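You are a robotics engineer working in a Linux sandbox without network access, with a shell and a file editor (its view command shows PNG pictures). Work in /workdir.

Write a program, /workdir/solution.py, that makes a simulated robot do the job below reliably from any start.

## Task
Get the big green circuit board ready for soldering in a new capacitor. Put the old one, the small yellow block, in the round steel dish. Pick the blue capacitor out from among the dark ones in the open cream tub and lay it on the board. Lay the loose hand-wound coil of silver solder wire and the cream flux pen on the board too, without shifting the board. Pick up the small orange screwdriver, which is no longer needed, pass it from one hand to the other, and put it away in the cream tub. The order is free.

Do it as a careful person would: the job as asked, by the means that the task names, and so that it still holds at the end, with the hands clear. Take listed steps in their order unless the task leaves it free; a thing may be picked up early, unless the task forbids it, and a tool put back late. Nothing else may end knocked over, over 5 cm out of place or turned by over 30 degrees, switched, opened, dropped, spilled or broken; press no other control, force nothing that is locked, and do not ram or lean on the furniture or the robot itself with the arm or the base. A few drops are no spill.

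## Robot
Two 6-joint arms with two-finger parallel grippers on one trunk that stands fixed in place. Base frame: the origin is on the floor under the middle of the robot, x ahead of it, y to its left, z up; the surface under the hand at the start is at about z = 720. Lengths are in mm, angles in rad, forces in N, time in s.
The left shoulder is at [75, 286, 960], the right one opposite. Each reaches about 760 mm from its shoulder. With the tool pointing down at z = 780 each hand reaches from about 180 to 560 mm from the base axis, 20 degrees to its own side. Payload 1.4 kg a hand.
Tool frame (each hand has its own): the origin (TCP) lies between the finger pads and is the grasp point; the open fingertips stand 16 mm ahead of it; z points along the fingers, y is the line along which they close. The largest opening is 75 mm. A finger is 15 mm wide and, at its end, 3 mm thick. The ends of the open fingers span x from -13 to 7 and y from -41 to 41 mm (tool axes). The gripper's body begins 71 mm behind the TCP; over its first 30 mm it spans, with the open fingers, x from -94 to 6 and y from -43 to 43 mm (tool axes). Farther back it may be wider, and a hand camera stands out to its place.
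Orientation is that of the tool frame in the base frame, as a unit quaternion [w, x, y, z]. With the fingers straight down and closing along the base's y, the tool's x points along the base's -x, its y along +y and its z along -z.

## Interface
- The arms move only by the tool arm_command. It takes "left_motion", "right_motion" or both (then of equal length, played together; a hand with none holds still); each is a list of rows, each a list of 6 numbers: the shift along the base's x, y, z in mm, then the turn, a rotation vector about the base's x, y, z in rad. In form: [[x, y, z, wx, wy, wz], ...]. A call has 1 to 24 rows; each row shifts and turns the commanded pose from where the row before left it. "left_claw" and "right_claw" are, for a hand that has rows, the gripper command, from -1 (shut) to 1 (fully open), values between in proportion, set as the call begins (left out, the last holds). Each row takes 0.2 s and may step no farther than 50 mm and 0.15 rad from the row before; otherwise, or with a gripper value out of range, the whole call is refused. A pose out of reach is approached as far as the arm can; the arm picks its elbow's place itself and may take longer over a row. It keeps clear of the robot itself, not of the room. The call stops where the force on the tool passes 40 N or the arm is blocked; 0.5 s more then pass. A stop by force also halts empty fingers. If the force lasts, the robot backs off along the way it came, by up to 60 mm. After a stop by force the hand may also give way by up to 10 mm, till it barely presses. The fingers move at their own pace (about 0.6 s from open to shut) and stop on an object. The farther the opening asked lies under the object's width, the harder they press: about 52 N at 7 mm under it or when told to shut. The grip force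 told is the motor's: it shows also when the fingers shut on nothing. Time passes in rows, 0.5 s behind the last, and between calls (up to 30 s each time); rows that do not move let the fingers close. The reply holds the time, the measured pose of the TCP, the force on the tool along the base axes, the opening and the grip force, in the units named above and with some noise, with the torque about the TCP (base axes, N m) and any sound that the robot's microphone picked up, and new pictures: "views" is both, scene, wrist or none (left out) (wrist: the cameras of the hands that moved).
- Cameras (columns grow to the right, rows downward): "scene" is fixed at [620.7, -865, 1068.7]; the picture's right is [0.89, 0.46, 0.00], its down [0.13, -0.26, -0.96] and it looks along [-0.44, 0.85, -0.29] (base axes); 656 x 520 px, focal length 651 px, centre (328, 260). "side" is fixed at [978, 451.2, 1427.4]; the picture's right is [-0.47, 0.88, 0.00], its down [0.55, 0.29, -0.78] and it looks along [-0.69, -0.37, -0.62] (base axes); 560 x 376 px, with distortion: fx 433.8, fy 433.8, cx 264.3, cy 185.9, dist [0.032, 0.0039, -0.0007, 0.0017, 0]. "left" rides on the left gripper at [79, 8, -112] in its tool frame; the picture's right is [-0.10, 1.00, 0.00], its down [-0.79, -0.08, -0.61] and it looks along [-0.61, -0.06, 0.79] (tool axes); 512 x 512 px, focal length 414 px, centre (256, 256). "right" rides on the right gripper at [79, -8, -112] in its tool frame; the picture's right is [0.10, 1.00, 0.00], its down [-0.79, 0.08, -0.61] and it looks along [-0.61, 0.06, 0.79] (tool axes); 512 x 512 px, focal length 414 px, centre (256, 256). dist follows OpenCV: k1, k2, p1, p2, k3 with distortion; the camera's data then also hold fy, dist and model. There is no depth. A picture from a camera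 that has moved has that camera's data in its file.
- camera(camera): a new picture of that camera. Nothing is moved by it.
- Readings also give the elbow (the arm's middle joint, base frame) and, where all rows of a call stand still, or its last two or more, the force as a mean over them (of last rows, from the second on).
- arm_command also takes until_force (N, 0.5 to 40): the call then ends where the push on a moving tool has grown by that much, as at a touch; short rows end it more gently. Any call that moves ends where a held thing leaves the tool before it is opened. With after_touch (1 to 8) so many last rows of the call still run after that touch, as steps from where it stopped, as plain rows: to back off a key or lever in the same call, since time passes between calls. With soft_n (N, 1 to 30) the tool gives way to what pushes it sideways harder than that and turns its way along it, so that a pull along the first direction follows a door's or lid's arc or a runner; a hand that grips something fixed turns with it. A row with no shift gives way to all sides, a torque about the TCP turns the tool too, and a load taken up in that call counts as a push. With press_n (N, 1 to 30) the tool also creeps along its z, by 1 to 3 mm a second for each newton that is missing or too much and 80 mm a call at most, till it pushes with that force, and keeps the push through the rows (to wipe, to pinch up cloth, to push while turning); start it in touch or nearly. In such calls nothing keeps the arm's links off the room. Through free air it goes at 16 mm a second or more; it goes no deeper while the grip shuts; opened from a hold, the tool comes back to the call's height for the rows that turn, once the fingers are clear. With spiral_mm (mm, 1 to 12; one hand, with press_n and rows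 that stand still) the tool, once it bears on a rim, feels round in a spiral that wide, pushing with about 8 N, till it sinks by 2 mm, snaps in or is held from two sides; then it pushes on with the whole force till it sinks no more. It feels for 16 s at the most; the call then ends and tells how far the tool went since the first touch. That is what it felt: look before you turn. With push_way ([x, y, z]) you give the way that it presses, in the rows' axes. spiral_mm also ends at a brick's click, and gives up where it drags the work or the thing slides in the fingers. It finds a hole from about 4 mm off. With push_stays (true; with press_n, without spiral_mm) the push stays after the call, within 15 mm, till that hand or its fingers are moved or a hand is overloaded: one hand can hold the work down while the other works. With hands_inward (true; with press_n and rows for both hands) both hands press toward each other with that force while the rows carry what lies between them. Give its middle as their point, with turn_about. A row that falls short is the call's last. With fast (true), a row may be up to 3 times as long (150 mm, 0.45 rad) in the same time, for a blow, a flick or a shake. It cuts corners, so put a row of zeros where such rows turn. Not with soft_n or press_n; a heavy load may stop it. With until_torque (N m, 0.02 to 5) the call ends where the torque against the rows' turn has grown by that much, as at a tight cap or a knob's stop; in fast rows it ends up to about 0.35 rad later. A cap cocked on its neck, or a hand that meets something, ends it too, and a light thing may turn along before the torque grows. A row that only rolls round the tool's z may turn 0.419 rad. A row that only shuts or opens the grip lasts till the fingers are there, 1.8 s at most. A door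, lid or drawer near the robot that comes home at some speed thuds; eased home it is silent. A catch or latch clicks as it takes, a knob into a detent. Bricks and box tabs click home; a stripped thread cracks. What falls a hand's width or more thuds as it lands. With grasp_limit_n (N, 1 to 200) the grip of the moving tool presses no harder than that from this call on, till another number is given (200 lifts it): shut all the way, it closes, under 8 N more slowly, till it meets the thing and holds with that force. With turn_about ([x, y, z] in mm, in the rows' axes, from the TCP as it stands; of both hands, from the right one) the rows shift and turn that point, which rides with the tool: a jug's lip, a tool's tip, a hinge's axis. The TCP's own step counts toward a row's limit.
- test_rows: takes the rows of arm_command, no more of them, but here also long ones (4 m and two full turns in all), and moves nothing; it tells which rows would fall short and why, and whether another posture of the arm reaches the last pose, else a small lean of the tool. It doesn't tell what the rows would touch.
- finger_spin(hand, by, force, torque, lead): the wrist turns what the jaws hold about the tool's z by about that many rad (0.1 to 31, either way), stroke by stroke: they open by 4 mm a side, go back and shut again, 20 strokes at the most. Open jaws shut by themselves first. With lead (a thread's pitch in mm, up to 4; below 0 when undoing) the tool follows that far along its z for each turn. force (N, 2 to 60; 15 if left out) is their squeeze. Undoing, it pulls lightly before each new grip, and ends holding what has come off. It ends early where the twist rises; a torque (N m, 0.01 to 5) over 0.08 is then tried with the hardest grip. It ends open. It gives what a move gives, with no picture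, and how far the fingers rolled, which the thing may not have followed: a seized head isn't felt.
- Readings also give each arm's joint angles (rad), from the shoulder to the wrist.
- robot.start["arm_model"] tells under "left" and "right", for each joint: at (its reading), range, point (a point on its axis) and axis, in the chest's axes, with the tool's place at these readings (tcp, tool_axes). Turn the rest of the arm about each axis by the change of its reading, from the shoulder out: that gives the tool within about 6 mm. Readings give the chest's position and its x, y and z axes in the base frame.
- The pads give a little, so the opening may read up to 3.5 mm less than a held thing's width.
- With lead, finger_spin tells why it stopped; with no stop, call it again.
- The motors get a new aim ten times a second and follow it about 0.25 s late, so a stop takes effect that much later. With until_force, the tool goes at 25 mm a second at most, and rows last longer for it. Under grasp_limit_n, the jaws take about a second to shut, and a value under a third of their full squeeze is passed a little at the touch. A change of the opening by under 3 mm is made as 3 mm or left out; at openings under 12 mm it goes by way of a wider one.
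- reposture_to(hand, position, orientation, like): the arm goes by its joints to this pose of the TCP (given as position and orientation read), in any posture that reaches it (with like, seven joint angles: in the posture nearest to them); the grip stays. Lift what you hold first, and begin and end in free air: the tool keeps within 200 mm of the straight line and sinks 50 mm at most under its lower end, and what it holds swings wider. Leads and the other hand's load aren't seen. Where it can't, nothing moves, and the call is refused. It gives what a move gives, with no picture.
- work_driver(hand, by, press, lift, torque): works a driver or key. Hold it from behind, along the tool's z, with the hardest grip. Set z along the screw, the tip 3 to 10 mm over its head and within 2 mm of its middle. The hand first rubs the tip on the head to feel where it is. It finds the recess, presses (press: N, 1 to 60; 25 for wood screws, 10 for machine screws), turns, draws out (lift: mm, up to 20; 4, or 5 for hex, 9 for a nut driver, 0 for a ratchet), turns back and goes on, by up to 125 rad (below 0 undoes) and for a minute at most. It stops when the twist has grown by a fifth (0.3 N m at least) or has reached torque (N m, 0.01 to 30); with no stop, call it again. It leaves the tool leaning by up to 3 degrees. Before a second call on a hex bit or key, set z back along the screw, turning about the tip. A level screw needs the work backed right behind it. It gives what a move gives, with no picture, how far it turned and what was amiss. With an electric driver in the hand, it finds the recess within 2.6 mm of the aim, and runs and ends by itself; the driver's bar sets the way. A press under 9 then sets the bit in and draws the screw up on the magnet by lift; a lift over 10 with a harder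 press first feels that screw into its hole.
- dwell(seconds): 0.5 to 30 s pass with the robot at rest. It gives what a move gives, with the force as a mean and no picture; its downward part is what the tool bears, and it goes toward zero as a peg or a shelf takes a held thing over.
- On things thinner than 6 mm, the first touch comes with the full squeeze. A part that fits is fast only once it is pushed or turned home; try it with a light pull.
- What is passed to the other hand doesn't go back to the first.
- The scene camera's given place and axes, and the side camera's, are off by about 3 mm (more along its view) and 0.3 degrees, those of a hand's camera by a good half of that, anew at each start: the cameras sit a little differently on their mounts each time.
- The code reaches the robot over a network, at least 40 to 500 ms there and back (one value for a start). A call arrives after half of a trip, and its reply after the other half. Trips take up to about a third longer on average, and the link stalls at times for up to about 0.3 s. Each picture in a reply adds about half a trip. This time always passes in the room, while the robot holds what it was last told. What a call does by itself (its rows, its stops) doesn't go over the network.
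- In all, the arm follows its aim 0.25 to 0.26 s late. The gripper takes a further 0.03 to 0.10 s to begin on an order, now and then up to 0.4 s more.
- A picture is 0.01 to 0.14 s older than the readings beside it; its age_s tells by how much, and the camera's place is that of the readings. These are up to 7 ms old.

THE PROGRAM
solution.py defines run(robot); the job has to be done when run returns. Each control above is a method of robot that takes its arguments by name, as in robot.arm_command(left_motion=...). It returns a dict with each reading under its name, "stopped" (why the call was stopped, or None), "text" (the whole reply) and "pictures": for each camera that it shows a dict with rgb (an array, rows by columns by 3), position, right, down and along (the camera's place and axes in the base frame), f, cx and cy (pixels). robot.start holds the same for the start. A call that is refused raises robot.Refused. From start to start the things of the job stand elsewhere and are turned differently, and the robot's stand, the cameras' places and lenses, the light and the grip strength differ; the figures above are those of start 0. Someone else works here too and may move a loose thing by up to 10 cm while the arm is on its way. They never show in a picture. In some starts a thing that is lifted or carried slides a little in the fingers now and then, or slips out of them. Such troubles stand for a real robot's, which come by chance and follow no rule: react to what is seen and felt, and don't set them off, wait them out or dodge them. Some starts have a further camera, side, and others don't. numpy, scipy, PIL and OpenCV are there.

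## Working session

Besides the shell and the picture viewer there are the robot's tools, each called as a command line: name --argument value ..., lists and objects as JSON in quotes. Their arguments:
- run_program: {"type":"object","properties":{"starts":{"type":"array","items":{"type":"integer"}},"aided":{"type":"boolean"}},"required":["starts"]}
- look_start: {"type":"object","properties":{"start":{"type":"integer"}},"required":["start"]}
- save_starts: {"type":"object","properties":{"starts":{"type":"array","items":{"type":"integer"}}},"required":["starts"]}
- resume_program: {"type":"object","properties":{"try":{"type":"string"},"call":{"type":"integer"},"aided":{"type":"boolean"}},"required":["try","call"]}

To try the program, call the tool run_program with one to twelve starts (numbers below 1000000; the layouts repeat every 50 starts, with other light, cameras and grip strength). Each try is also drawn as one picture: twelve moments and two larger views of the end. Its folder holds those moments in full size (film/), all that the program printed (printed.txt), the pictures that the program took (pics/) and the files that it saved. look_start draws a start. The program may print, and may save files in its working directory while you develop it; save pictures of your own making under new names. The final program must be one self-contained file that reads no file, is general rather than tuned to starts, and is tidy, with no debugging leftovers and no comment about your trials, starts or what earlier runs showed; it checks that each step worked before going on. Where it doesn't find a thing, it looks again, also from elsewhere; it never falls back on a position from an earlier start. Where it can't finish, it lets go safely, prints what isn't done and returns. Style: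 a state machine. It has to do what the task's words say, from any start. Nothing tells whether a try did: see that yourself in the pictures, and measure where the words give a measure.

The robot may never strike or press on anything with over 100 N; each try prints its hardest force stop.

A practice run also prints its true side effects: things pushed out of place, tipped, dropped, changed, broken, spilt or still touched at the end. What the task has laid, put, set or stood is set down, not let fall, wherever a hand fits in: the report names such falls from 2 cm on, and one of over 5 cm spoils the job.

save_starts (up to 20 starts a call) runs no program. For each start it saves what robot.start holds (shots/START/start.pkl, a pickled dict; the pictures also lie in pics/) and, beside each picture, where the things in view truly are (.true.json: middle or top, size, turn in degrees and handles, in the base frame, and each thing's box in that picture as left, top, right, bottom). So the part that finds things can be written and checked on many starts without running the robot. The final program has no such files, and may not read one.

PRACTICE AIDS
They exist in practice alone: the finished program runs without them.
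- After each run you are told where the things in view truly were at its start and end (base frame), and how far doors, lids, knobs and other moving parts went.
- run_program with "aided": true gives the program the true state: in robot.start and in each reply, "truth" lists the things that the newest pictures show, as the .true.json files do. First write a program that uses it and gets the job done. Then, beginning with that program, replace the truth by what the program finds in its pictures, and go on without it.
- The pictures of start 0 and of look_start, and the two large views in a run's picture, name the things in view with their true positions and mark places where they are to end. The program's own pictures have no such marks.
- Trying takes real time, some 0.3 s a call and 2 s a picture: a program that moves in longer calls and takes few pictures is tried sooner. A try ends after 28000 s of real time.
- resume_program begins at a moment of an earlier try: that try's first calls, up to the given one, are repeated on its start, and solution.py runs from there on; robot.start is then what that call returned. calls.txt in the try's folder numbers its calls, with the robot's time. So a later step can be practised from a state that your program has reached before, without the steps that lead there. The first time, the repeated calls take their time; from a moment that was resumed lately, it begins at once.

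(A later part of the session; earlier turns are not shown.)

```bash
cd /workdir; sed -n 1231,1835p solution.py
```

```text
        hands = given.grip, flat_pose(0, 0, 0).rolled(CROSSING) @ grip
        gap = min(finger_gap(shut.local(wide.place(hand_points(TAKING_OPENING))), hold.width).min()
                  for shut, wide in itertools.permutations(hands))
        cost = (((pitch - SLIMMEST_PITCH) / 0.25) ** 2 + hold_cost(hold) + (farther / 7) ** 4
                + 2 * crowding(gap - 2, 12))
        yield Contact(cost, other(given.hand), spot, flat_pose(0, 0, 0), grip, TAKING_OPENING)


class Planner:
    def __init__(self, arms, bench):
        self.arms = arms
        self.bench = bench
        self.shunned = []   # tool poses at which a step has failed

    def strain(self, hand, tools):
        """The cost of poses for an arm: little, unless a joint is near its end."""
        arm = self.arms[hand]
        joints, reached = arm.solve(tools)
        margin = np.minimum(joints - arm.limits[0], arm.limits[1] - joints)
        return np.where(reached, np.sum(ramp(margin, 0.4, 0) ** 2, axis=1), np.inf)

    def distrust(self, tools):
        """The cost of tool poses that are like those at which a step has failed."""
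        costs = np.zeros(len(tools))
        for failed in self.shunned:
            apart = np.array([way(failed, tool) for tool in tools]) / np.repeat([20, 0.3], 3)
            costs += 3 * np.exp(-np.sum(apart ** 2, axis=1))
        return costs

    def lookouts(self, hand, point):
        """Poses from which a hand's camera sees a place, from up to three sides."""
        arm, target, poses = self.arms[hand], np.r_[point[:2], self.bench.level + 15], []
        for side in (0, -50, 50):
            options = []
            for pitch in (0, -12, 12, -25, 22, 32):
                axes = hand_axes(arm.bearing(point) + side * DEG, pitch * DEG)
                options.append(Pose(target - axes @ IN_SIGHT, axes))
            clear = [pose.place(hand_points(FULL_OPENING))[:, 0].min() > TRUNK_FRONT - 15
                     for pose in options]
            poses += list(itertools.compress(options, arm.solve(options)[1] & clear))[:1]
        return poses

    def rate(self, contacts, thing, support, room=14, snag_costs=(4, 40)):
        """Contacts of one hand, cheapest first, with the cost of room and reach added."""
        if not contacts:
            return []
        shapes = {opening: hand_points(opening) for opening in {c.opening for c in contacts}}
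        points = np.array([c.tool.place(shapes[c.opening]) for c in contacts])
        gaps = self.bench.room(points, thing, support).min(axis=1)
        costs = (2.5 * crowding(gaps + 5, room + 5)
                 + 2.5 * crowding(points[..., 0].min(axis=1) - TRUNK_FRONT + 6, 25))
        if support is TUB:
            costs += self.bench.snags(points) @ snag_costs
        contacts = dearer(contacts, costs + self.distrust([c.tool for c in contacts]))
        for z in (TRAVEL_Z, None):
            if contacts:
                tools = [c.tool.at_height(z) if z else c.tool for c in contacts]
                contacts = dearer(contacts, self.strain(contacts[0].hand, tools) / 2)
        return contacts

    def grasps(self, thing, hand):
        pose = self.bench.poses[thing]
        tips = pose.p[2] - thing.height + (3 if thing in BLOCKS else 0)
        leans = np.array([0, -8, 8, -15, 15] if thing in RODS else [0]) * DEG
        best_pitch, facing = (BLUNT_PITCH, 4) if pose.p[0] > CLUTTER_X else (SLIMMEST_PITCH, 0.3)
        contacts = []
        for hold, pitch, lean, play in itertools.product(thing.holds, PITCHES, leans, GRASP_PLAYS):
            frame, opening = pose.rolled(lean), hold.width + play
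            heights = [lowest_point(frame @ grip_at(hold, pitch, depth), opening)[2]
                       for depth in (30, -10)]
            tool = frame @ grip_at(hold, pitch, np.interp(tips, heights, (30, -10)))
            cost = (((pitch - best_pitch) / 0.35) ** 2 + (lean / 0.1) ** 2 + hold_cost(hold)
                    + ((GRASP_PLAYS[0] - play) / 6.7) ** 2 + facing * (1 - tool.R[1, 1]))
            contacts.append(Contact(cost, hand, hold, frame, tool, opening))
        return self.rate(contacts, thing, self.bench.support(pose.p))

    def rests_on_board(self, errand):
        board = self.bench.poses[BOARD]
        wanted = errand.station * np.sign(board.R[1, 1])
        uphill = np.arctan2(board.R[2, 1], board.R[2, 0])
        yaws = uphill + np.arange(0, 360, 15) * DEG
        for yaw, x, y in itertools.product(yaws, range(-45, 46, 15), range(-135, 136, 15)):
            rest = flat_pose(x, y, errand.thing.height, yaw)
            edge = -box_gap(rest.place(errand.thing.points)[:, :2], BOARD_HALF).max()
            cost = (x / 40) ** 2 + ((y - wanted) / 50) ** 2 + crowding(edge, 20)
            if errand.thing in RODS:
                cost += 8 * np.sin(yaw - uphill) ** 2
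            yield cost, yaw, rest

    def rests_in_vessel(self, errand):
        wall, floor = WALLS[errand.goal], self.bench.floor(errand.goal)
        span = np.arange(-wall.straight - 9, wall.straight + 10, 3)
        places = box_corners(span, span, (errand.thing.height,))
        axis = np.outer(np.linspace(-1, 1, 14), [errand.thing.radius, 0, 0])
        for yaw in np.arange(0, 360, 5 if errand.goal is TUB else 15) * DEG:
            axes = turn(yaw * UP)
            points = places[:, None] + errand.thing.points @ axes.T - wall.depth * UP
            gaps = -wall.beyond(points).max(axis=1) - wall.thickness / 2
            if errand.goal is TUB:
                line = floor.place(places[:, None] + axis @ axes.T)
                clutter = self.bench.read_tub_map(self.bench.clutter, line).mean(axis=1)
                heaps = self.bench.read_tub_map(self.bench.heaps, line).max(axis=1)
                costs = crowding(gaps + 1, 8) / 2 + 20 * clutter + 60 * heaps
            else:
                costs = crowding(gaps, 20)
            yield from ((cost, yaw, Pose(place, axes)) for cost, place in zip(costs, places))

    @staticmethod
    def rests_on_table(errand):
        for yaw, x, y in itertools.product(ROUND, range(280, 401, 30), range(-540, 541, 30)):
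            cost = ((x - 330) / 100) ** 2 + ((abs(y) - 380) / 150) ** 2
            yield cost, yaw, flat_pose(x, y, errand.thing.height, yaw)

    def rests(self, errand):
        """Poses in which the thing would be where it belongs: a few for each turn, with costs."""
        floor, points = self.bench.floor(errand.goal), errand.thing.points
        options = {BOARD: self.rests_on_board,
                   None: self.rests_on_table}.get(errand.goal, self.rests_in_vessel)(errand)
        rests = []
        for _, group in itertools.groupby(options, key=lambda option: option[1]):
            group = [(cost, floor @ rest) for cost, _, rest in group if cost < np.inf]
            if group:
                gaps = self.bench.room(np.array([rest.place(points) for _, rest in group]),
                                       errand.thing, errand.goal).min(axis=1)
                rests += cheapest([(cost + crowding(gap, 20), rest)
                                   for (cost, rest), gap in zip(group, gaps)],
                                  6 if errand.goal is TUB else 40)
        return cheapest(rests, 200 if errand.thing in RODS else 400)

    def set_downs(self, errand, rests, held):
        """The ways to lay a held thing down, cheapest first."""
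        leans = np.array([0, -10, 10, -20, 20, -30, 30] if errand.thing in RODS else [0]) * DEG
        opening, contacts = held.hold.width + RELEASE_PLAY, []
        for lean in leans:
            roll = flat_pose(0, 0, 0).rolled(lean)
            grip = roll @ held.grip
            fall = RELEASE_GAP - min(lowest_point(grip, opening)[2] + errand.thing.height, 0)
            extra = (lean / 0.5) ** 2 + (fall / (10 if errand.goal is TUB else 4)) ** 2
            for cost, rest in rests:
                rest = rest.shifted(fall * UP)
                contacts.append(Contact(cost + extra, held.hand, held.hold,
                                        rest @ roll, rest @ grip, opening))
        if errand.goal is TUB:
            return self.rate(contacts, errand.thing, TUB, room=8, snag_costs=(1, 900))
        return self.rate(contacts, errand.thing, errand.goal)

    def best_with_set_down(self, errand, rests, contacts):
        """Of ways to take a thing, the one that costs least together with laying it down."""
        best = []
        for contact in cheapest(contacts, None):
            if not rests or best and contact.cost + rests[0][0] > best[0].cost - 0.8:
                break
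            best = cheapest(best + [contact._replace(cost=contact.cost + set_down.cost)
                                    for set_down in self.set_downs(errand, rests, contact)[:1]])
        return best

    def best_with_passing(self, errand, rests, grasps):
        """Of ways to take a rod, the one that costs least together with the other hand's part."""
        firsts = {(grasp.hand, grasp.hold): grasp for grasp in reversed(cheapest(grasps, None))}
        return cheapest(grasp._replace(cost=grasp.cost + PASSING_COST + taking.cost, passing=True)
                        for grasp in cheapest(firsts.values(), 6)
                        for taking in self.taking(errand, rests, grasp))

    def grasp(self, errand):
        """How to take the thing.  Once it has been passed over, it stays with the second hand."""
        grasps = [grasp for hand in HANDS for grasp in self.grasps(errand.thing, hand)]
        rests, best = self.rests(errand), []
        if errand.taker or not errand.pass_over:
            best = self.best_with_set_down(errand, rests, [grasp for grasp in grasps
                                                           if errand.taker in (None, grasp.hand)])
        settled = best and (errand.taker or best[0].cost < 2 * PASSING_COST)
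        if errand.thing in RODS and not settled:
            best = cheapest(best + self.best_with_passing(errand, rests, grasps))
        if not best:
            raise Setback("no hand can take it and bring it to its place")
        return best[0]

    def set_down(self, errand, held):
        options = self.set_downs(errand, self.rests(errand), held)
        if not options:
            raise Setback("its place is out of reach")
        return options[0]

    def taking(self, errand, rests, given):
        """How the other hand had best take a rod over, as a list of one or none."""
        return self.best_with_set_down(errand, rests, [
            contact for hold in errand.thing.holds for pitch in np.array([10, 20, 30]) * DEG
            if hold.along != given.hold.along and hold.heading == given.hold.heading
            for contact in cheapest(takings(given, hold, pitch))])

    def meeting(self, errand, held):
        """The giver's pose and the taker's contact for passing a rod over, best over bare table."""
        options = self.taking(errand, self.rests(errand), held)
        if not options:
            raise Setback("the other hand cannot bring it to its place")
        taking = options[0]
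        side = (1 if held.hand == "right" else -1) * np.cos(held.hold.heading)
        choices = itertools.product(range(340, 461, 30), range(-320, 321, 40),
                                    np.array([-15, 0, 15]) * DEG, np.array([45, 55, 65]) * DEG)
        sites = [flat_pose(x, y, TRAVEL_Z + 14, held.hold.heading + yaw).rolled(side * lean)
                 for x, y, yaw, lean in choices]
        turned = [site.rolled(-side * CROSSING) for site in sites]
        offers = [site @ held.grip for site in sites]
        tools = [site @ taking.grip for site in turned]
        below = np.array([site.at_height(self.bench.level).p for site in sites])
        costs = (self.strain(held.hand, offers) + self.strain(taking.hand, tools)
                 + self.distrust(tools)
                 + 3 * ramp(self.bench.room(below, errand.thing, None), 60, 0)
                 + [np.sum(((site.p[:2] - (400, 0)) / 200) ** 2) + site.R[1, 0] ** 2
                    + (abs(site.R[2, 1]) - np.sin(CROSSING / 2)) ** 2 for site in sites])
        best = np.argmin(costs)
        if costs[best] == np.inf:
            raise Setback("the hands cannot meet")
        return offers[best], taking._replace(thing=turned[best], tool=tools[best])


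# --------------------------------------------------------------------------
# The job, as a state machine
# --------------------------------------------------------------------------

def hand_pose(hand, x, outward, z, heading, pitch):
    """A pose whose y and heading (degrees) count toward the hand's own side."""
    side = 1 if hand == "left" else -1
    return Pose(np.array([x, side * outward, z], float),
                hand_axes(side * heading * DEG, pitch * DEG))


# Pairs of stops from which the hand cameras see the whole bench, the wrists turned many ways.
SURVEY = (((330, 130, 950, -80, 0), (280, 420, 960, 20, 0)),
          ((430, 60, 930, -30, 12), (300, 480, 960, -65, 0)),
          ((280, 250, 960, 0, 0), (430, 400, 930, -10, 5)),
          ((290, 220, 960, 75, 0), (270, 260, 960, 85, 0)),
          ((450, 330, 930, 10, 5), (470, 170, 930, -10, 10)),
          ((480, 400, 880, -30, 20), (400, 20, 930, -55, 18)),
          ((380, 450, 930, -70, 0), (330, 170, 950, -80, 0)))
PARKED = {hand: hand_pose(hand, 280, 500, 940, 0, 0) for hand in HANDS}

HOVER = 45.0            # from how far the hand makes its last approach
COIL_LEAD = 5.0         # how far beyond its middle the coil is gripped, lest it squeeze out ahead
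LIGHT_TOUCH = 9.0       # N, with which the fingers may bear on the table as they shut
MIN_SIGHTINGS = 400     # of shared spots, for an arm's errors to count as known
MAX_SURVEYS = 3
MAX_SETBACKS = 9


class State(enum.Enum):
    SURVEY = enum.auto()
    CHOOSE = enum.auto()
    FIND = enum.auto()
    AIM = enum.auto()
    SOUND = enum.auto()
    GRASP = enum.auto()
    LIFT = enum.auto()
    PASS_OVER = enum.auto()
    CARRY = enum.auto()
    SET_DOWN = enum.auto()
    CHECK = enum.auto()
    RECOVER = enum.auto()
    PUT_ASIDE = enum.auto()
    LET_DOWN = enum.auto()
    REVIEW = enum.auto()
    FINISH = enum.auto()
    DONE = enum.auto()


# What is tried, one after the other, when steps fail with a thing in the hand.
REMEDIES = (State.LIFT, State.LIFT, State.PUT_ASIDE, State.PUT_ASIDE, State.LET_DOWN)


class Job:
    """Each state is the method of its name and returns the next state."""

    def __init__(self, robot):
        self.body = Body(robot)
        self.bench = Bench()
        self.planner = Planner(self.body.arms, self.bench)
        self.errands = [Errand(OLD_CAPACITOR, DISH), Errand(COIL, BOARD, station=85),
                        Errand(NEW_CAPACITOR, BOARD, station=10), Errand(PEN, BOARD, station=-80),
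                        Errand(SCREWDRIVER, TUB, pass_over=True)]
        self.errand = None
        self.plan = None        # the contact that is to be made next
        self.held = None        # the contact by which a hand holds the thing
        self.remedies = []      # that are left for this hold
        self.way_back = None    # the hand that is on its last approach, and where that began
        self.sight_line = None  # from the camera to the thing that is aimed at
        self.surveys = 0
        self.setbacks = 0       # outside any errand

    def run(self):
        state = State.SURVEY
        while state is not State.DONE:
            try:
                state = getattr(self, state.name.lower())()
            except (Setback, self.body.robot.Refused) as setback:
                print(f"{self.errand.thing.name if self.errand else 'bench'}: {setback}")
                (self.errand or self).setbacks += 1
                state = State.DONE if state is State.FINISH else State.RECOVER

    # Motions

    def check_hold(self):
        if self.held and self.body.opening(self.held.hand) < self.held.hold.width / 3:
            self.end_hold()
            raise Setback("it has slipped from the fingers")

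    def check_move(self):
        self.check_hold()
        if self.body.reply["stopped"]:
            raise Setback(self.body.reply["stopped"])

    def settle(self, hand, goal):
        """Go to a pose in free air, from which an approach is to begin."""
        for tolerance in (5, 7, 10):
            lacking = self.body.creep(hand, goal)
            self.check_move()
            if np.linalg.norm(lacking) < tolerance:
                self.way_back = hand, goal
                return
        raise Setback("the hand is held back on its way")

    def feel(self, hand, goal, ahead=-UP, to_touch=False):
        """Approach a pose in steps, unless something is in the way, and `to_touch` go on a
        little beyond it till something is.  Returns the way that is left."""
        for left in (26, 11) + ((-6, -11, -16) if to_touch else (0,)):
            short = self.body.creep(hand, goal.shifted(-left * ahead)) @ ahead
            self.check_hold()
            if self.body.reply["stopped"] or short > (8 if left > 0 else 3.5):
                break
        return left + short

    def come_down(self, plan, to_touch):
        """Lower the open fingers round a thing.  Returns how far above the plan they stop."""
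        left = self.feel(plan.hand, plan.tool, to_touch=to_touch)
        if left > max(8, 2 * self.errand.thing.height - 6):
            raise Setback("the fingers met something above it")
        return left

    def ease_off(self, hand):
        """Take the push off the fingers, lest they drag on what they touch as they open or shut."""
        self.body.steer(hand, self.body.pose(hand).shifted(2 * UP))

    def rise(self, hand):
        """Go straight up to where the hand is free, in short steps while among things."""
        start = self.body.pose(hand)
        for step in (14, 22, 36, 60, 60):
            height = self.body.pose(hand).p[2]
            if height < TRAVEL_Z - 8:
                self.body.steer(hand, start.at_height(min(height + step, TRAVEL_Z)))
                self.check_move()

    def travel(self, goals):
        self.way_back = None
        for hand in goals:
            self.rise(hand)
        goals = {hand: goal for hand, goal in goals.items()
                 if not is_near(self.body.pose(hand), goal, 20)}
        if goals:
            held = self.held
            loads = {held.hand: held.grip.local(self.errand.thing.points)} if held else {}
            self.body.swing(goals, loads)
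            self.check_move()

    def reach(self, hand, goal):
        """Take one hand to a pose, with the other out of its way."""
        self.travel({other(hand): PARKED[other(hand)]})
        self.travel({hand: goal})

    def head_for(self, contact):
        self.plan = contact
        self.reach(contact.hand, contact.tool.at_height(TRAVEL_Z))

    def close_on(self, contact):
        """Shut the fingers.  Tells whether they stopped on something of about the right width."""
        self.body.set_opening(contact.hand, 0)
        return contact.hold.width / 2 < self.body.opening(contact.hand) < contact.hold.width + 12

    def end_hold(self):
        """Note that the thing has left the hand, and where."""
        held, self.held = self.held, None
        self.bench.poses[self.errand.thing] = self.body.pose(held.hand) @ held.grip.inverse()

    def let_go(self):
        hand, self.way_back = self.held.hand, None
        self.end_hold()
        self.body.set_opening(hand, self.body.opening(hand) + RELEASE_PLAY)

    # Looking

    def views_of_bench(self):
        """Pictures of the whole bench; the hands swap their stops from one time to the next."""
        hands, views = HANDS[::-1] if self.surveys % 2 else HANDS, []
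        self.surveys += 1
        for stops in SURVEY:
            self.travel({hand: hand_pose(hand, *stop) for hand, stop in zip(hands, stops)})
            views += self.body.look(*HANDS)
        return views

    def views_of_place(self, point):
        """Pictures from three sides of a place, taken as they are asked for."""
        hand = self.held.hand if self.held else "left" if point[1] > 0 else "right"
        if not self.held:
            self.rise(hand)
            self.body.set_opening(hand, FULL_OPENING)
        for lookout in self.planner.lookouts(hand, point):
            self.reach(hand, lookout)
            yield from self.body.look(hand)

    def locate(self, shape):
        """Look for a thing around where it last was, and then over the whole bench."""
        bench = self.bench
        near = list(self.views_of_place(bench.poses[shape].p)) if shape in bench.poses else []
        if not (near and bench.search(shape, near)):
            self.travel(PARKED)
            if not bench.search(shape, near + self.views_of_bench()):
                raise Setback(f"the {shape.name} is not in sight")

    def has_stayed(self, goal, *cameras):
        """Tells whether the board or a vessel is where it was; if not, it is looked for."""
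        stayed = goal in self.bench.poses and self.bench.stands(
            goal, self.body.look(*cameras, *self.body.fixed_cameras))
        if not stayed:
            self.locate(goal)
        return stayed

    def seen_in_place(self, errand, views=()):
        """Tells whether these or further pictures show the thing where it belongs."""
        views = itertools.chain(views, self.views_of_place(self.bench.poses[errand.thing].p))
        return (any(self.bench.confirm(errand.thing, [view], rise=6) for view in views)
                and self.bench.bears(errand.goal, errand.thing))

    # States

    def survey(self):
        body, bench = self.body, self.bench
        if not bench.first_views:
            bench.first_views = [body.view_of(*item) for item in body.reply["pictures"].items()]
        bench.first_views += self.views_of_bench()
        sightings = calibrate(list(body.arms.values()), bench.first_views)
        body.balance_cameras(bench.first_views)
        all_found = bench.take_stock()
        settled = all_found and min(sightings) >= MIN_SIGHTINGS
        return State.CHOOSE if settled or self.surveys >= MAX_SURVEYS else State.SURVEY

    def choose(self):
        self.errand = next((errand for errand in self.errands
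                            if not errand.done and errand.setbacks < MAX_SETBACKS), None)
        if self.errand is None:
            return State.REVIEW
        known = {self.errand.thing, self.errand.goal} <= self.bench.poses.keys()
        return State.AIM if known and not self.errand.setbacks else State.FIND

    def find(self):
        errand, bench = self.errand, self.bench
        last = bench.poses.get(errand.thing)
        support = bench.support(last.p) if last else None
        for goal in GOALS:
            if goal is support or goal is errand.goal and goal not in bench.poses:
                self.has_stayed(goal, *HANDS)
        self.locate(errand.thing)
        before, errand.found_at = errand.found_at, bench.poses[errand.thing]
        errand.steady = before is not None and is_near(before, errand.found_at, 6)
        errand.done = (errand.laid or errand.steady) and bench.bears(errand.goal, errand.thing)
        return State.CHOOSE if errand.done else State.AIM

    def aim(self):
        thing, plan = self.errand.thing, self.planner.grasp(self.errand)
        self.head_for(plan)
        self.body.set_opening(plan.hand, plan.opening)
        self.settle(plan.hand, plan.tool.shifted(HOVER * UP))
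        expected, self.plan = self.bench.poses[thing], None
        views = self.body.look(plan.hand)
        seen = self.bench.confirm(thing, views)
        change = self.bench.poses[thing] @ expected.inverse()
        if seen and is_near(plan.tool, change @ plan.tool, 12):
            plan = plan._replace(thing=change @ plan.thing, tool=change @ plan.tool)
        elif not self.errand.steady:
            raise Setback("it has shifted" if seen else "it is no longer where it was")
        self.plan = plan
        self.sight_line = self.plan.thing.p - views[0].pose.p
        return State.SOUND if thing is COIL else State.GRASP

    def sound(self):
        """Feel how high the coil lies, which tells how far off along the line of sight it is."""
        plan = self.plan
        left = self.come_down(plan, to_touch=self.bench.support(plan.thing.p) is None)
        shift = (self.sight_line * left / self.sight_line[2]
                 + COIL_LEAD * unit(self.sight_line * [1, 1, 0]))
        self.plan = plan._replace(thing=plan.thing.shifted(shift), tool=plan.tool.shifted(shift))
        return State.GRASP

    def grasp(self):
        plan = self.plan
        to_touch = self.errand.thing not in BLOCKS and self.bench.support(plan.thing.p) is None
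        left = self.come_down(plan, to_touch)
        if self.body.upward_force(plan.hand) > LIGHT_TOUCH:
            self.ease_off(plan.hand)
        if not self.close_on(plan):
            raise Setback("the fingers did not close on it")
        reached = self.body.pose(plan.hand)
        grip = Pose(plan.thing.local(reached.p - to_touch * left * UP), plan.grip.R)
        grip = grip.shifted(-grip.R[:, 1] * (grip.R[:, 1] @ grip.p))
        self.held = plan._replace(thing=reached @ grip.inverse(), tool=reached)
        self.plan = self.way_back = None
        self.errand.laid, self.remedies = False, list(REMEDIES)
        return State.LIFT

    def lift(self):
        self.rise(self.held.hand)
        return State.PASS_OVER if self.held.passing else State.CARRY

    def pass_over(self):
        body, giver = self.body, self.held.hand
        offer, taking = self.planner.meeting(self.errand, self.held)
        self.reach(giver, offer)
        self.settle(giver, offer)
        change = body.pose(giver) @ offer.inverse()
        self.plan = taking = taking._replace(thing=change @ taking.thing, tool=change @ taking.tool)
        ahead = taking.tool.R[:, 2]
        body.set_opening(taking.hand, taking.opening)
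        self.travel({taking.hand: taking.tool.shifted(-2 * HOVER * ahead)})
        self.settle(taking.hand, taking.tool.shifted(-1.5 * HOVER * ahead))
        if self.feel(taking.hand, taking.tool, ahead) > 6 or not self.close_on(taking):
            raise Setback("the other hand did not get hold of it")
        self.check_move()
        self.held, self.plan, self.way_back = taking, None, None
        body.set_opening(giver, TAKING_OPENING)
        body.steer(giver, offer.shifted(-2 * HOVER * offer.R[:, 2]))
        self.check_move()
        self.errand.taker = taking.hand
        return State.CARRY

    def carry(self):
        self.head_for(self.planner.set_down(self.errand, self.held))
        if not self.has_stayed(self.errand.goal, self.held.hand):
            self.head_for(self.planner.set_down(self.errand, self.held))
        return State.SET_DOWN

    def set_down(self):
        plan = self.plan
        self.settle(plan.hand, plan.tool.at_height(TRAVEL_Z - 24))
        left = self.feel(plan.hand, plan.tool)
        if left > (24 if self.errand.goal is TUB else 15):
            raise Setback("the hand met something above its place")
        if left > 2.5 and self.errand.goal is BOARD:
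            self.ease_off(plan.hand)
        self.let_go()
        self.errand.laid = True
        return State.CHECK

    def check(self):
        hand, self.plan = self.plan.hand, None
        self.rise(hand)
        self.body.set_opening(hand, FULL_OPENING)
        if not self.seen_in_place(self.errand, self.body.look(hand)):
            raise Setback("it is not seen where it was laid")
        self.errand.done = True
        return State.CHOOSE

    def recover(self):
        """Get clear of the step that failed and decide where to go on."""
        plan, way_back, self.plan, self.way_back = self.plan, self.way_back, None, None
        if plan:
            self.planner.shunned.append(plan.tool)
        if way_back:
            hand, pose = way_back
            if plan and not (self.held and self.held.hand == hand):
                self.body.set_opening(hand, plan.opening)
            self.body.steer(hand, pose)
        if self.held:
            return self.remedies.pop(0) if self.remedies else State.FINISH
        if self.setbacks >= MAX_SETBACKS:
            return State.FINISH
        return State.CHOOSE if self.bench.poses else State.SURVEY

    def put_aside(self):
        """Bring the thing over bare table, from where it can be taken anew."""
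        self.head_for(self.planner.set_down(Errand(self.errand.thing, None), self.held))
        return State.LET_DOWN

    def let_down(self):
        """Lower the thing till it is borne, and let go of it."""
        hand, self.plan = self.held.hand, None
        rest = self.body.pose(hand).at_height(self.bench.level + FINGERTIP)
        self.body.creep(hand, rest, force=10.0)
        self.let_go()
        return State.CHOOSE

    def review(self):
        """Look once more at everything that counts as done."""
        for errand in self.errands:
            if errand.done and not self.seen_in_place(errand):
                self.errand, errand.done = errand, False
                raise Setback("it is no longer seen in its place")
        return State.FINISH

    def finish(self):
        for errand in self.errands:
            if not errand.done:
                print(f"Not done: laying the {errand.thing.name} down at the {errand.goal.name}.")
        self.travel(PARKED)
        return State.DONE


def run(robot):
    Job(robot).run()
```

run_program --starts '[36,37,38,39,40,41,42]'

```text
start 36: the program ran to its end; ended at 380 s after 196 calls; force stops 0; side effects: none; picture: runs/036_start36/film.png
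truly, at the start (base frame, mm): yellow film capacitor middle [465.0, -326.0, 727.0], turned -112.0 degrees; steel dish middle [563.0, -170.0, 745.0], turned 9.0 degrees; blue film capacitor middle [334.0, 2.0, 752.0], turned -61.0 degrees; green circuit board middle [295.0, 304.0, 731.0], turned -2.0 degrees; hand coil of solder middle [523.0, 338.0, 728.0], turned -82.0 degrees; flux pen middle [390.0, -206.0, 728.0], turned -14.0 degrees; orange screwdriver middle [332.0, -318.0, 726.0], turned 14.0 degrees; open parts tub middle [357.0, -35.0, 755.0], turned -102.0 degrees; black eight microfarad capacitor middle [322.0, -2.0, 733.0], turned -101.0 degrees; brown four microfarad capacitor middle [413.0, -10.0, 755.0], turned -29.0 degrees; black point-three microfarad capacitor middle [364.0, -5.0, 732.0], turned -99.0 degrees; brown five microfarad capacitor middle [409.0, -18.0, 734.0], turned -21.0 degrees; black one microfarad capacitor middle [402.0, -58.0, 752.0], turned -19.0 degrees; black one-point-five microfarad capacitor middle [330.0, -69.0, 730.0], turned -11.0 degrees; black two microfarad capacitor middle [405.0, -63.0, 733.0], turned -16.0 degrees; red test probe middle [530.0, 24.0, 731.0], turned -74.0 degrees
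truly, at the end (base frame, mm): yellow film capacitor middle [568.0, -166.0, 735.0], turned -43.0 degrees; steel dish middle [563.0, -170.0, 744.0], turned 9.0 degrees; blue film capacitor middle [289.0, 305.0, 756.0], turned -89.0 degrees; green circuit board middle [295.0, 304.0, 731.0], turned -2.0 degrees; hand coil of solder middle [320.0, 400.0, 759.0], turned 15.0 degrees; flux pen middle [298.0, 213.0, 748.0], turned 62.0 degrees; orange screwdriver middle [354.0, -57.0, 739.0], turned -17.0 degrees; open parts tub middle [357.0, -35.0, 755.0], turned -102.0 degrees; forty-seven ohm resistor middle [550.0, 543.0, 725.0], turned -82.0 degrees; green nine-volt battery middle [620.0, 548.0, 728.0], turned -100.0 degrees; rusty flat file middle [615.0, -394.0, 726.0], turned 164.0 degrees; board brush middle [609.0, 615.0, 728.0], turned 2.0 degrees; copper wire coil middle [646.0, 386.0, 775.0], turned -72.0 degrees; red screwdriver middle [713.0, -368.0, 736.0], turned -6.0 degrees; grey cable hank middle [648.0, 364.0, 749.0], turned -73.0 degrees; black wire offcut middle [523.0, -214.0, 726.0]
truly, parts that move: crocodile clip jaw turns from 0 (shut) to 24 (open) degrees: -0 at the start, -0 to -0 on the way, -0 at the end; long-nose pliers handle turns from 0 (shut) to 32 (open) degrees: -0 at the start, -0 to -0 on the way, -0 at the end; solder pump button slides from 0 (shut) to 3 (open) mm: -0 at the start, -0 to -0 on the way, -0 at the end

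start 37: the program ran to its end; ended at 430 s after 214 calls; force stops 0; side effects: none; picture: runs/036_start37/film.png
truly, at the start (base frame, mm): yellow film capacitor middle [442.0, -261.0, 727.0], turned 70.0 degrees; steel dish middle [561.0, -176.0, 744.0], turned 156.0 degrees; blue film capacitor middle [352.0, 31.0, 752.0], turned 147.0 degrees; green circuit board middle [337.0, 430.0, 731.0], turned -5.0 degrees; hand coil of solder middle [546.0, 341.0, 728.0], turned -78.0 degrees; flux pen middle [303.0, -184.0, 728.0], turned -157.0 degrees; orange screwdriver middle [392.0, -219.0, 726.0], turned 95.0 degrees; open parts tub middle [314.0, 52.0, 755.0], turned 107.0 degrees; brown four microfarad capacitor middle [277.0, 3.0, 755.0], turned 179.0 degrees; black one microfarad capacitor middle [263.0, 51.0, 752.0], turned -171.0 degrees; brown five microfarad capacitor middle [276.0, 12.0, 734.0], turned -173.0 degrees; black point-three microfarad capacitor middle [322.0, 22.0, 732.0], turned 109.0 degrees; black two microfarad capacitor middle [259.0, 53.0, 733.0], turned -168.0 degrees; black one-point-five microfarad capacitor middle [321.0, 94.0, 730.0], turned -163.0 degrees; black eight microfarad capacitor middle [360.0, 40.0, 733.0], turned 107.0 degrees; ring magnifier middle [566.0, 222.0, 732.0], turned -90.0 degrees
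truly, at the end (base frame, mm): yellow film capacitor middle [558.0, -177.0, 735.0], turned 32.0 degrees; steel dish middle [561.0, -176.0, 744.0], turned 156.0 degrees; blue film capacitor middle [328.0, 424.0, 755.0], turned -114.0 degrees; green circuit board middle [337.0, 430.0, 731.0], turned -5.0 degrees; hand coil of solder middle [364.0, 505.0, 758.0], turned -26.0 degrees; flux pen middle [323.0, 339.0, 748.0], turned 53.0 degrees; orange screwdriver middle [305.0, 71.0, 740.0], turned -170.0 degrees; open parts tub middle [314.0, 52.0, 755.0], turned 107.0 degrees; forty-seven ohm resistor middle [550.0, 593.0, 725.0], turned -82.0 degrees; copper wire coil middle [646.0, 436.0, 775.0], turned -72.0 degrees; rusty flat file middle [615.0, -344.0, 726.0], turned 164.0 degrees; grey wire coil middle [652.0, 388.0, 775.0], turned -63.0 degrees; grey cable hank middle [648.0, 414.0, 749.0], turned -73.0 degrees; board brush middle [609.0, 665.0, 728.0], turned 2.0 degrees; grey wire offcut middle [666.0, -451.0, 725.0]; red screwdriver middle [713.0, -318.0, 736.0], turned -6.0 degrees
truly, parts that move: long-nose pliers handle turns from 0 (shut) to 32 (open) degrees: -0 at the start, -0 to -0 on the way, -0 at the end; crocodile clip jaw turns from 0 (shut) to 24 (open) degrees: -0 at the start, -0 to -0 on the way, -0 at the end; solder pump button slides from 0 (shut) to 3 (open) mm: -0 at the start, -0 to -0 on the way, -0 at the end; solder pump plunger slides from 0 (shut) to 32 (open) mm: -0 at the start, -0 to -0 on the way, -0 at the end

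start 38: the program ran to its end; ended at 397 s after 195 calls; force stops 0; side effects: none; picture: runs/036_start38/film.png
truly, at the start (base frame, mm): yellow film capacitor middle [402.0, -301.0, 727.0], turned -85.0 degrees; steel dish middle [614.0, -154.0, 747.0], turned -77.0 degrees; blue film capacitor middle [424.0, -23.0, 752.0], turned -132.0 degrees; green circuit board middle [385.0, 260.0, 731.0], turned -5.0 degrees; hand coil of solder middle [576.0, 308.0, 728.0], turned -90.0 degrees; flux pen middle [351.0, -212.0, 728.0], turned -162.0 degrees; orange screwdriver middle [516.0, -307.0, 726.0], turned 77.0 degrees; open parts tub middle [397.0, -57.0, 755.0], turned -173.0 degrees; black one microfarad capacitor middle [390.0, -108.0, 752.0], turned -90.0 degrees; black two microfarad capacitor middle [386.0, -111.0, 733.0], turned -87.0 degrees; brown four microfarad capacitor middle [439.0, -102.0, 755.0], turned -100.0 degrees; black one-point-five microfarad capacitor middle [356.0, -43.0, 730.0], turned -82.0 degrees; brown five microfarad capacitor middle [430.0, -101.0, 734.0], turned -92.0 degrees; black point-three microfarad capacitor middle [428.0, -54.0, 732.0], turned -170.0 degrees; black eight microfarad capacitor middle [417.0, -14.0, 733.0], turned -172.0 degrees; black wire offcut middle [573.0, -214.0, 726.0]
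truly, at the end (base frame, mm): yellow film capacitor middle [610.0, -157.0, 737.0], turned 11.0 degrees; steel dish middle [614.0, -154.0, 747.0], turned -77.0 degrees; blue film capacitor middle [382.0, 271.0, 757.0], turned -110.0 degrees; green circuit board middle [385.0, 260.0, 731.0], turned -5.0 degrees; hand coil of solder middle [415.0, 335.0, 758.0], turned -24.0 degrees; flux pen middle [376.0, 167.0, 748.0], turned -111.0 degrees; orange screwdriver middle [379.0, -58.0, 739.0], turned -94.0 degrees; open parts tub middle [397.0, -57.0, 755.0], turned -173.0 degrees; forty-seven ohm resistor middle [600.0, 543.0, 725.0], turned -82.0 degrees; green nine-volt battery middle [670.0, 548.0, 728.0], turned -100.0 degrees; rusty flat file middle [665.0, -394.0, 726.0], turned 164.0 degrees; board brush middle [659.0, 615.0, 728.0], turned 2.0 degrees; black one microfarad capacitor middle [390.0, -108.0, 752.0], turned -91.0 degrees; copper wire coil middle [696.0, 386.0, 775.0], turned -72.0 degrees
truly, parts that move: solder pump button slides from 0 (shut) to 3 (open) mm: -0 at the start, -0 to -0 on the way, -0 at the end; long-nose pliers handle turns from 0 (shut) to 32 (open) degrees: -0 at the start, -0 to -0 on the way, -0 at the end; wire strippers handle turns from 0 (shut) to 32 (open) degrees: -0 at the start, -0 to -0 on the way, -0 at the end

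start 39: the program ran to its end; ended at 359 s after 192 calls; force stops 0; side effects: none; picture: runs/036_start39/film.png
truly, at the start (base frame, mm): yellow film capacitor middle [434.0, -154.0, 727.0], turned -33.0 degrees; steel dish middle [563.0, -148.0, 744.0], turned 69.0 degrees; blue film capacitor middle [391.0, -19.0, 752.0], turned 137.0 degrees; green circuit board middle [302.0, 345.0, 731.0], turned -174.0 degrees; hand coil of solder middle [542.0, 343.0, 728.0], turned 95.0 degrees; flux pen middle [345.0, -310.0, 728.0], turned 169.0 degrees; orange screwdriver middle [374.0, -422.0, 726.0], turned -28.0 degrees; open parts tub middle [357.0, 9.0, 755.0], turned 97.0 degrees; brown four microfarad capacitor middle [312.0, -33.0, 755.0], turned 169.0 degrees; brown five microfarad capacitor middle [313.0, -24.0, 734.0], turned 177.0 degrees; black one microfarad capacitor middle [306.0, 16.0, 752.0], turned 179.0 degrees; black point-three microfarad capacitor middle [360.0, -22.0, 732.0], turned 99.0 degrees; black two microfarad capacitor middle [303.0, 20.0, 733.0], turned -178.0 degrees; black eight microfarad capacitor middle [400.0, -11.0, 733.0], turned 97.0 degrees; black one-point-five microfarad capacitor middle [371.0, 49.0, 730.0], turned -173.0 degrees; black wire offcut middle [523.0, -164.0, 726.0]
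truly, at the end (base frame, mm): yellow film capacitor middle [562.0, -142.0, 735.0], turned -16.0 degrees; steel dish middle [563.0, -148.0, 744.0], turned 69.0 degrees; blue film capacitor middle [301.0, 363.0, 755.0], turned -88.0 degrees; green circuit board middle [302.0, 345.0, 731.0], turned -174.0 degrees; hand coil of solder middle [268.0, 438.0, 745.0], turned 170.0 degrees; flux pen middle [287.0, 246.0, 763.0], turned -104.0 degrees; orange screwdriver middle [351.0, 62.0, 729.0], turned 13.0 degrees; open parts tub middle [357.0, 9.0, 755.0], turned 97.0 degrees; forty-seven ohm resistor middle [550.0, 593.0, 725.0], turned -82.0 degrees; copper wire coil middle [646.0, 436.0, 775.0], turned -72.0 degrees; green nine-volt battery middle [620.0, 598.0, 728.0], turned -100.0 degrees; grey wire coil middle [652.0, 388.0, 775.0], turned -63.0 degrees; rusty flat file middle [615.0, -344.0, 726.0], turned 164.0 degrees; grey cable hank middle [648.0, 414.0, 749.0], turned -73.0 degrees; board brush middle [609.0, 665.0, 728.0], turned 2.0 degrees; red screwdriver middle [713.0, -318.0, 736.0], turned -6.0 degrees
truly, parts that move: long-nose pliers handle turns from 0 (shut) to 32 (open) degrees: -0 at the start, -0 to -0 on the way, -0 at the end; solder pump button slides from 0 (shut) to 3 (open) mm: -0 at the start, -0 to -0 on the way, -0 at the end

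start 40: the program ran to its end; ended at 744 s after 397 calls; force stops 0; side effects: none; picture: runs/036_start40/film.png
truly, at the start (base frame, mm): yellow film capacitor middle [459.0, -295.0, 727.0], turned -22.0 degrees; steel dish middle [602.0, -174.0, 765.0], turned 127.0 degrees; blue film capacitor middle [429.0, 80.0, 752.0], turned 156.0 degrees; green circuit board middle [388.0, 441.0, 731.0], turned -168.0 degrees; hand coil of solder middle [584.0, 420.0, 728.0], turned 103.0 degrees; flux pen middle [315.0, -251.0, 728.0], turned -46.0 degrees; orange screwdriver middle [465.0, -403.0, 726.0], turned 158.0 degrees; open parts tub middle [388.0, 96.0, 755.0], turned 115.0 degrees; black one microfarad capacitor middle [338.0, 87.0, 752.0], turned -162.0 degrees; black one-point-five microfarad capacitor middle [389.0, 139.0, 730.0], turned -154.0 degrees; black two microfarad capacitor middle [333.0, 89.0, 733.0], turned -159.0 degrees; brown four microfarad capacitor middle [358.0, 42.0, 755.0], turned -172.0 degrees; black eight microfarad capacitor middle [436.0, 91.0, 733.0], turned 116.0 degrees; black point-three microfarad capacitor middle [401.0, 68.0, 732.0], turned 118.0 degrees; brown five microfarad capacitor middle [357.0, 51.0, 734.0], turned -164.0 degrees; red test probe middle [580.0, 74.0, 731.0], turned -74.0 degrees
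truly, at the end (base frame, mm): yellow film capacitor middle [459.0, -295.0, 727.0], turned -22.0 degrees; steel dish middle [602.0, -174.0, 765.0], turned 127.0 degrees; blue film capacitor middle [386.0, 460.0, 755.0], turned -92.0 degrees; green circuit board middle [388.0, 441.0, 731.0], turned -168.0 degrees; hand coil of solder middle [374.0, 560.0, 742.0], turned 73.0 degrees; flux pen middle [404.0, 357.0, 761.0], turned 73.0 degrees; orange screwdriver middle [374.0, 111.0, 740.0], turned -165.0 degrees; open parts tub middle [388.0, 96.0, 755.0], turned 115.0 degrees; forty-seven ohm resistor middle [600.0, 593.0, 725.0], turned -82.0 degrees; black one-point-five microfarad capacitor middle [389.0, 139.0, 730.0], turned -155.0 degrees; copper wire coil middle [696.0, 436.0, 775.0], turned -72.0 degrees; green nine-volt battery middle [670.0, 598.0, 728.0], turned -100.0 degrees
truly, parts that move: long-nose pliers handle turns from 0 (shut) to 32 (open) degrees: -0 at the start, -0 to -0 on the way, -0 at the end; wire strippers handle turns from 0 (shut) to 32 (open) degrees: -0 at the start, -0 to -0 on the way, -0 at the end
yellow capacitor: the steel dish is not in sight
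yellow capacitor: the steel dish is not in sight
yellow capacitor: the steel dish is not in sight
yellow capacitor: the steel dish is not in sight
yellow capacitor: the steel dish is not in sight
yellow capacitor: the steel dish is not in sight
yellow capacitor: the steel dish is not in sight
yellow capacitor: the steel dish is not in sight
yellow capacitor: the steel dish is not in sight
Not done: laying the yellow capacitor down at the steel dish.

start 41: the program ran to its end; ended at 341 s after 195 calls; force stops 0; side effects: none; picture: runs/036_start41/film.png
truly, at the start (base frame, mm): yellow film capacitor middle [431.0, -351.0, 727.0], turned 30.0 degrees; steel dish middle [559.0, -195.0, 744.0], turned -46.0 degrees; blue film capacitor middle [282.0, -8.0, 752.0], turned -47.0 degrees; green circuit board middle [330.0, 284.0, 731.0], turned 1.0 degrees; hand coil of solder middle [533.0, 339.0, 728.0], turned -62.0 degrees; flux pen middle [327.0, -197.0, 728.0], turned -51.0 degrees; orange screwdriver middle [292.0, -316.0, 726.0], turned -141.0 degrees; open parts tub middle [313.0, -38.0, 755.0], turned -88.0 degrees; brown four microfarad capacitor middle [361.0, 0.0, 755.0], turned -15.0 degrees; black one microfarad capacitor middle [363.0, -50.0, 752.0], turned -5.0 degrees; black point-three microfarad capacitor middle [313.0, -7.0, 732.0], turned -85.0 degrees; brown five microfarad capacitor middle [359.0, -9.0, 734.0], turned -7.0 degrees; black eight microfarad capacitor middle [271.0, -14.0, 733.0], turned -87.0 degrees; black one-point-five microfarad capacitor middle [295.0, -77.0, 730.0], turned 3.0 degrees; black two microfarad capacitor middle [366.0, -53.0, 733.0], turned -2.0 degrees; black wire offcut middle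 [523.0, -214.0, 726.0]
truly, at the end (base frame, mm): yellow film capacitor middle [558.0, -195.0, 735.0], turned -13.0 degrees; steel dish middle [559.0, -195.0, 744.0], turned -46.0 degrees; blue film capacitor middle [309.0, 261.0, 754.0], turned -107.0 degrees; green circuit board middle [330.0, 284.0, 731.0], turned 1.0 degrees; hand coil of solder middle [349.0, 382.0, 759.0], turned 19.0 degrees; flux pen middle [343.0, 191.0, 748.0], turned 72.0 degrees; orange screwdriver middle [322.0, -100.0, 729.0], turned 5.0 degrees; open parts tub middle [313.0, -38.0, 755.0], turned -88.0 degrees; forty-seven ohm resistor middle [550.0, 543.0, 725.0], turned -82.0 degrees; rusty flat file middle [615.0, -394.0, 726.0], turned 164.0 degrees; copper wire coil middle [646.0, 386.0, 775.0], turned -72.0 degrees; red screwdriver middle [713.0, -368.0, 736.0], turned -6.0 degrees; black wire offcut middle [523.0, -214.0, 726.0]; grey cable hank middle [648.0, 364.0, 749.0], turned -73.0 degrees; grey wire coil middle [652.0, 338.0, 775.0], turned -63.0 degrees; grey wire offcut middle [667.0, -501.0, 725.0]
truly, parts that move: long-nose pliers handle turns from 0 (shut) to 32 (open) degrees: -0 at the start, -0 to -0 on the way, -0 at the end; wire strippers handle turns from 0 (shut) to 32 (open) degrees: -0 at the start, -0 to -0 on the way, -0 at the end; solder pump plunger slides from 0 (shut) to 32 (open) mm: -0 at the start, -0 to -0 on the way, -0 at the end

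start 42: the program ran to its end; ended at 360 s after 194 calls; force stops 0; side effects: none; picture: runs/036_start42/film.png
truly, at the start (base frame, mm): yellow film capacitor middle [384.0, -268.0, 727.0], turned -43.0 degrees; steel dish middle [564.0, -204.0, 747.0], turned -77.0 degrees; blue film capacitor middle [385.0, -136.0, 752.0], turned 124.0 degrees; green circuit board middle [377.0, 213.0, 731.0], turned 5.0 degrees; hand coil of solder middle [537.0, 299.0, 728.0], turned 64.0 degrees; flux pen middle [292.0, -286.0, 728.0], turned 115.0 degrees; orange screwdriver middle [347.0, -451.0, 726.0], turned 131.0 degrees; open parts tub middle [359.0, -101.0, 755.0], turned 84.0 degrees; brown four microfarad capacitor middle [306.0, -132.0, 755.0], turned 156.0 degrees; black point-three microfarad capacitor middle [355.0, -132.0, 732.0], turned 86.0 degrees; black one microfarad capacitor middle [311.0, -82.0, 752.0], turned 166.0 degrees; brown five microfarad capacitor middle [309.0, -123.0, 734.0], turned 164.0 degrees; black eight microfarad capacitor middle [397.0, -131.0, 733.0], turned 84.0 degrees; black two microfarad capacitor middle [309.0, -78.0, 733.0], turned 169.0 degrees; black one-point-five microfarad capacitor middle [382.0, -65.0, 730.0], turned 174.0 degrees; black wire offcut middle [523.0, -264.0, 726.0]
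truly, at the end (base frame, mm): yellow film capacitor middle [561.0, -204.0, 737.0], turned 74.0 degrees; steel dish middle [564.0, -204.0, 747.0], turned -78.0 degrees; blue film capacitor middle [375.0, 230.0, 757.0], turned 88.0 degrees; green circuit board middle [377.0, 213.0, 731.0], turned 5.0 degrees; hand coil of solder middle [394.0, 299.0, 758.0], turned -13.0 degrees; flux pen middle [381.0, 121.0, 748.0], turned -92.0 degrees; orange screwdriver middle [354.0, -81.0, 740.0], turned 164.0 degrees; open parts tub middle [359.0, -101.0, 755.0], turned 84.0 degrees; forty-seven ohm resistor middle [550.0, 493.0, 725.0], turned -82.0 degrees; rusty flat file middle [615.0, -444.0, 726.0], turned 164.0 degrees; green nine-volt battery middle [620.0, 498.0, 728.0], turned -100.0 degrees; black wire offcut middle [523.0, -264.0, 726.0]; board brush middle [609.0, 565.0, 728.0], turned 2.0 degrees; red screwdriver middle [713.0, -418.0, 736.0], turned -6.0 degrees; brown four microfarad capacitor middle [306.0, -132.0, 755.0], turned 156.0 degrees; copper wire coil middle [646.0, 336.0, 775.0], turned -72.0 degrees
truly, parts that move: long-nose pliers handle turns from 0 (shut) to 32 (open) degrees: -0 at the start, -0 to -0 on the way, -0 at the end; solder pump button slides from 0 (shut) to 3 (open) mm: -0 at the start, -0 to -0 on the way, -0 at the end; solder pump plunger slides from 0 (shut) to 32 (open) mm: -0 at the start, -0 to -0 on the way, -0 at the end
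```

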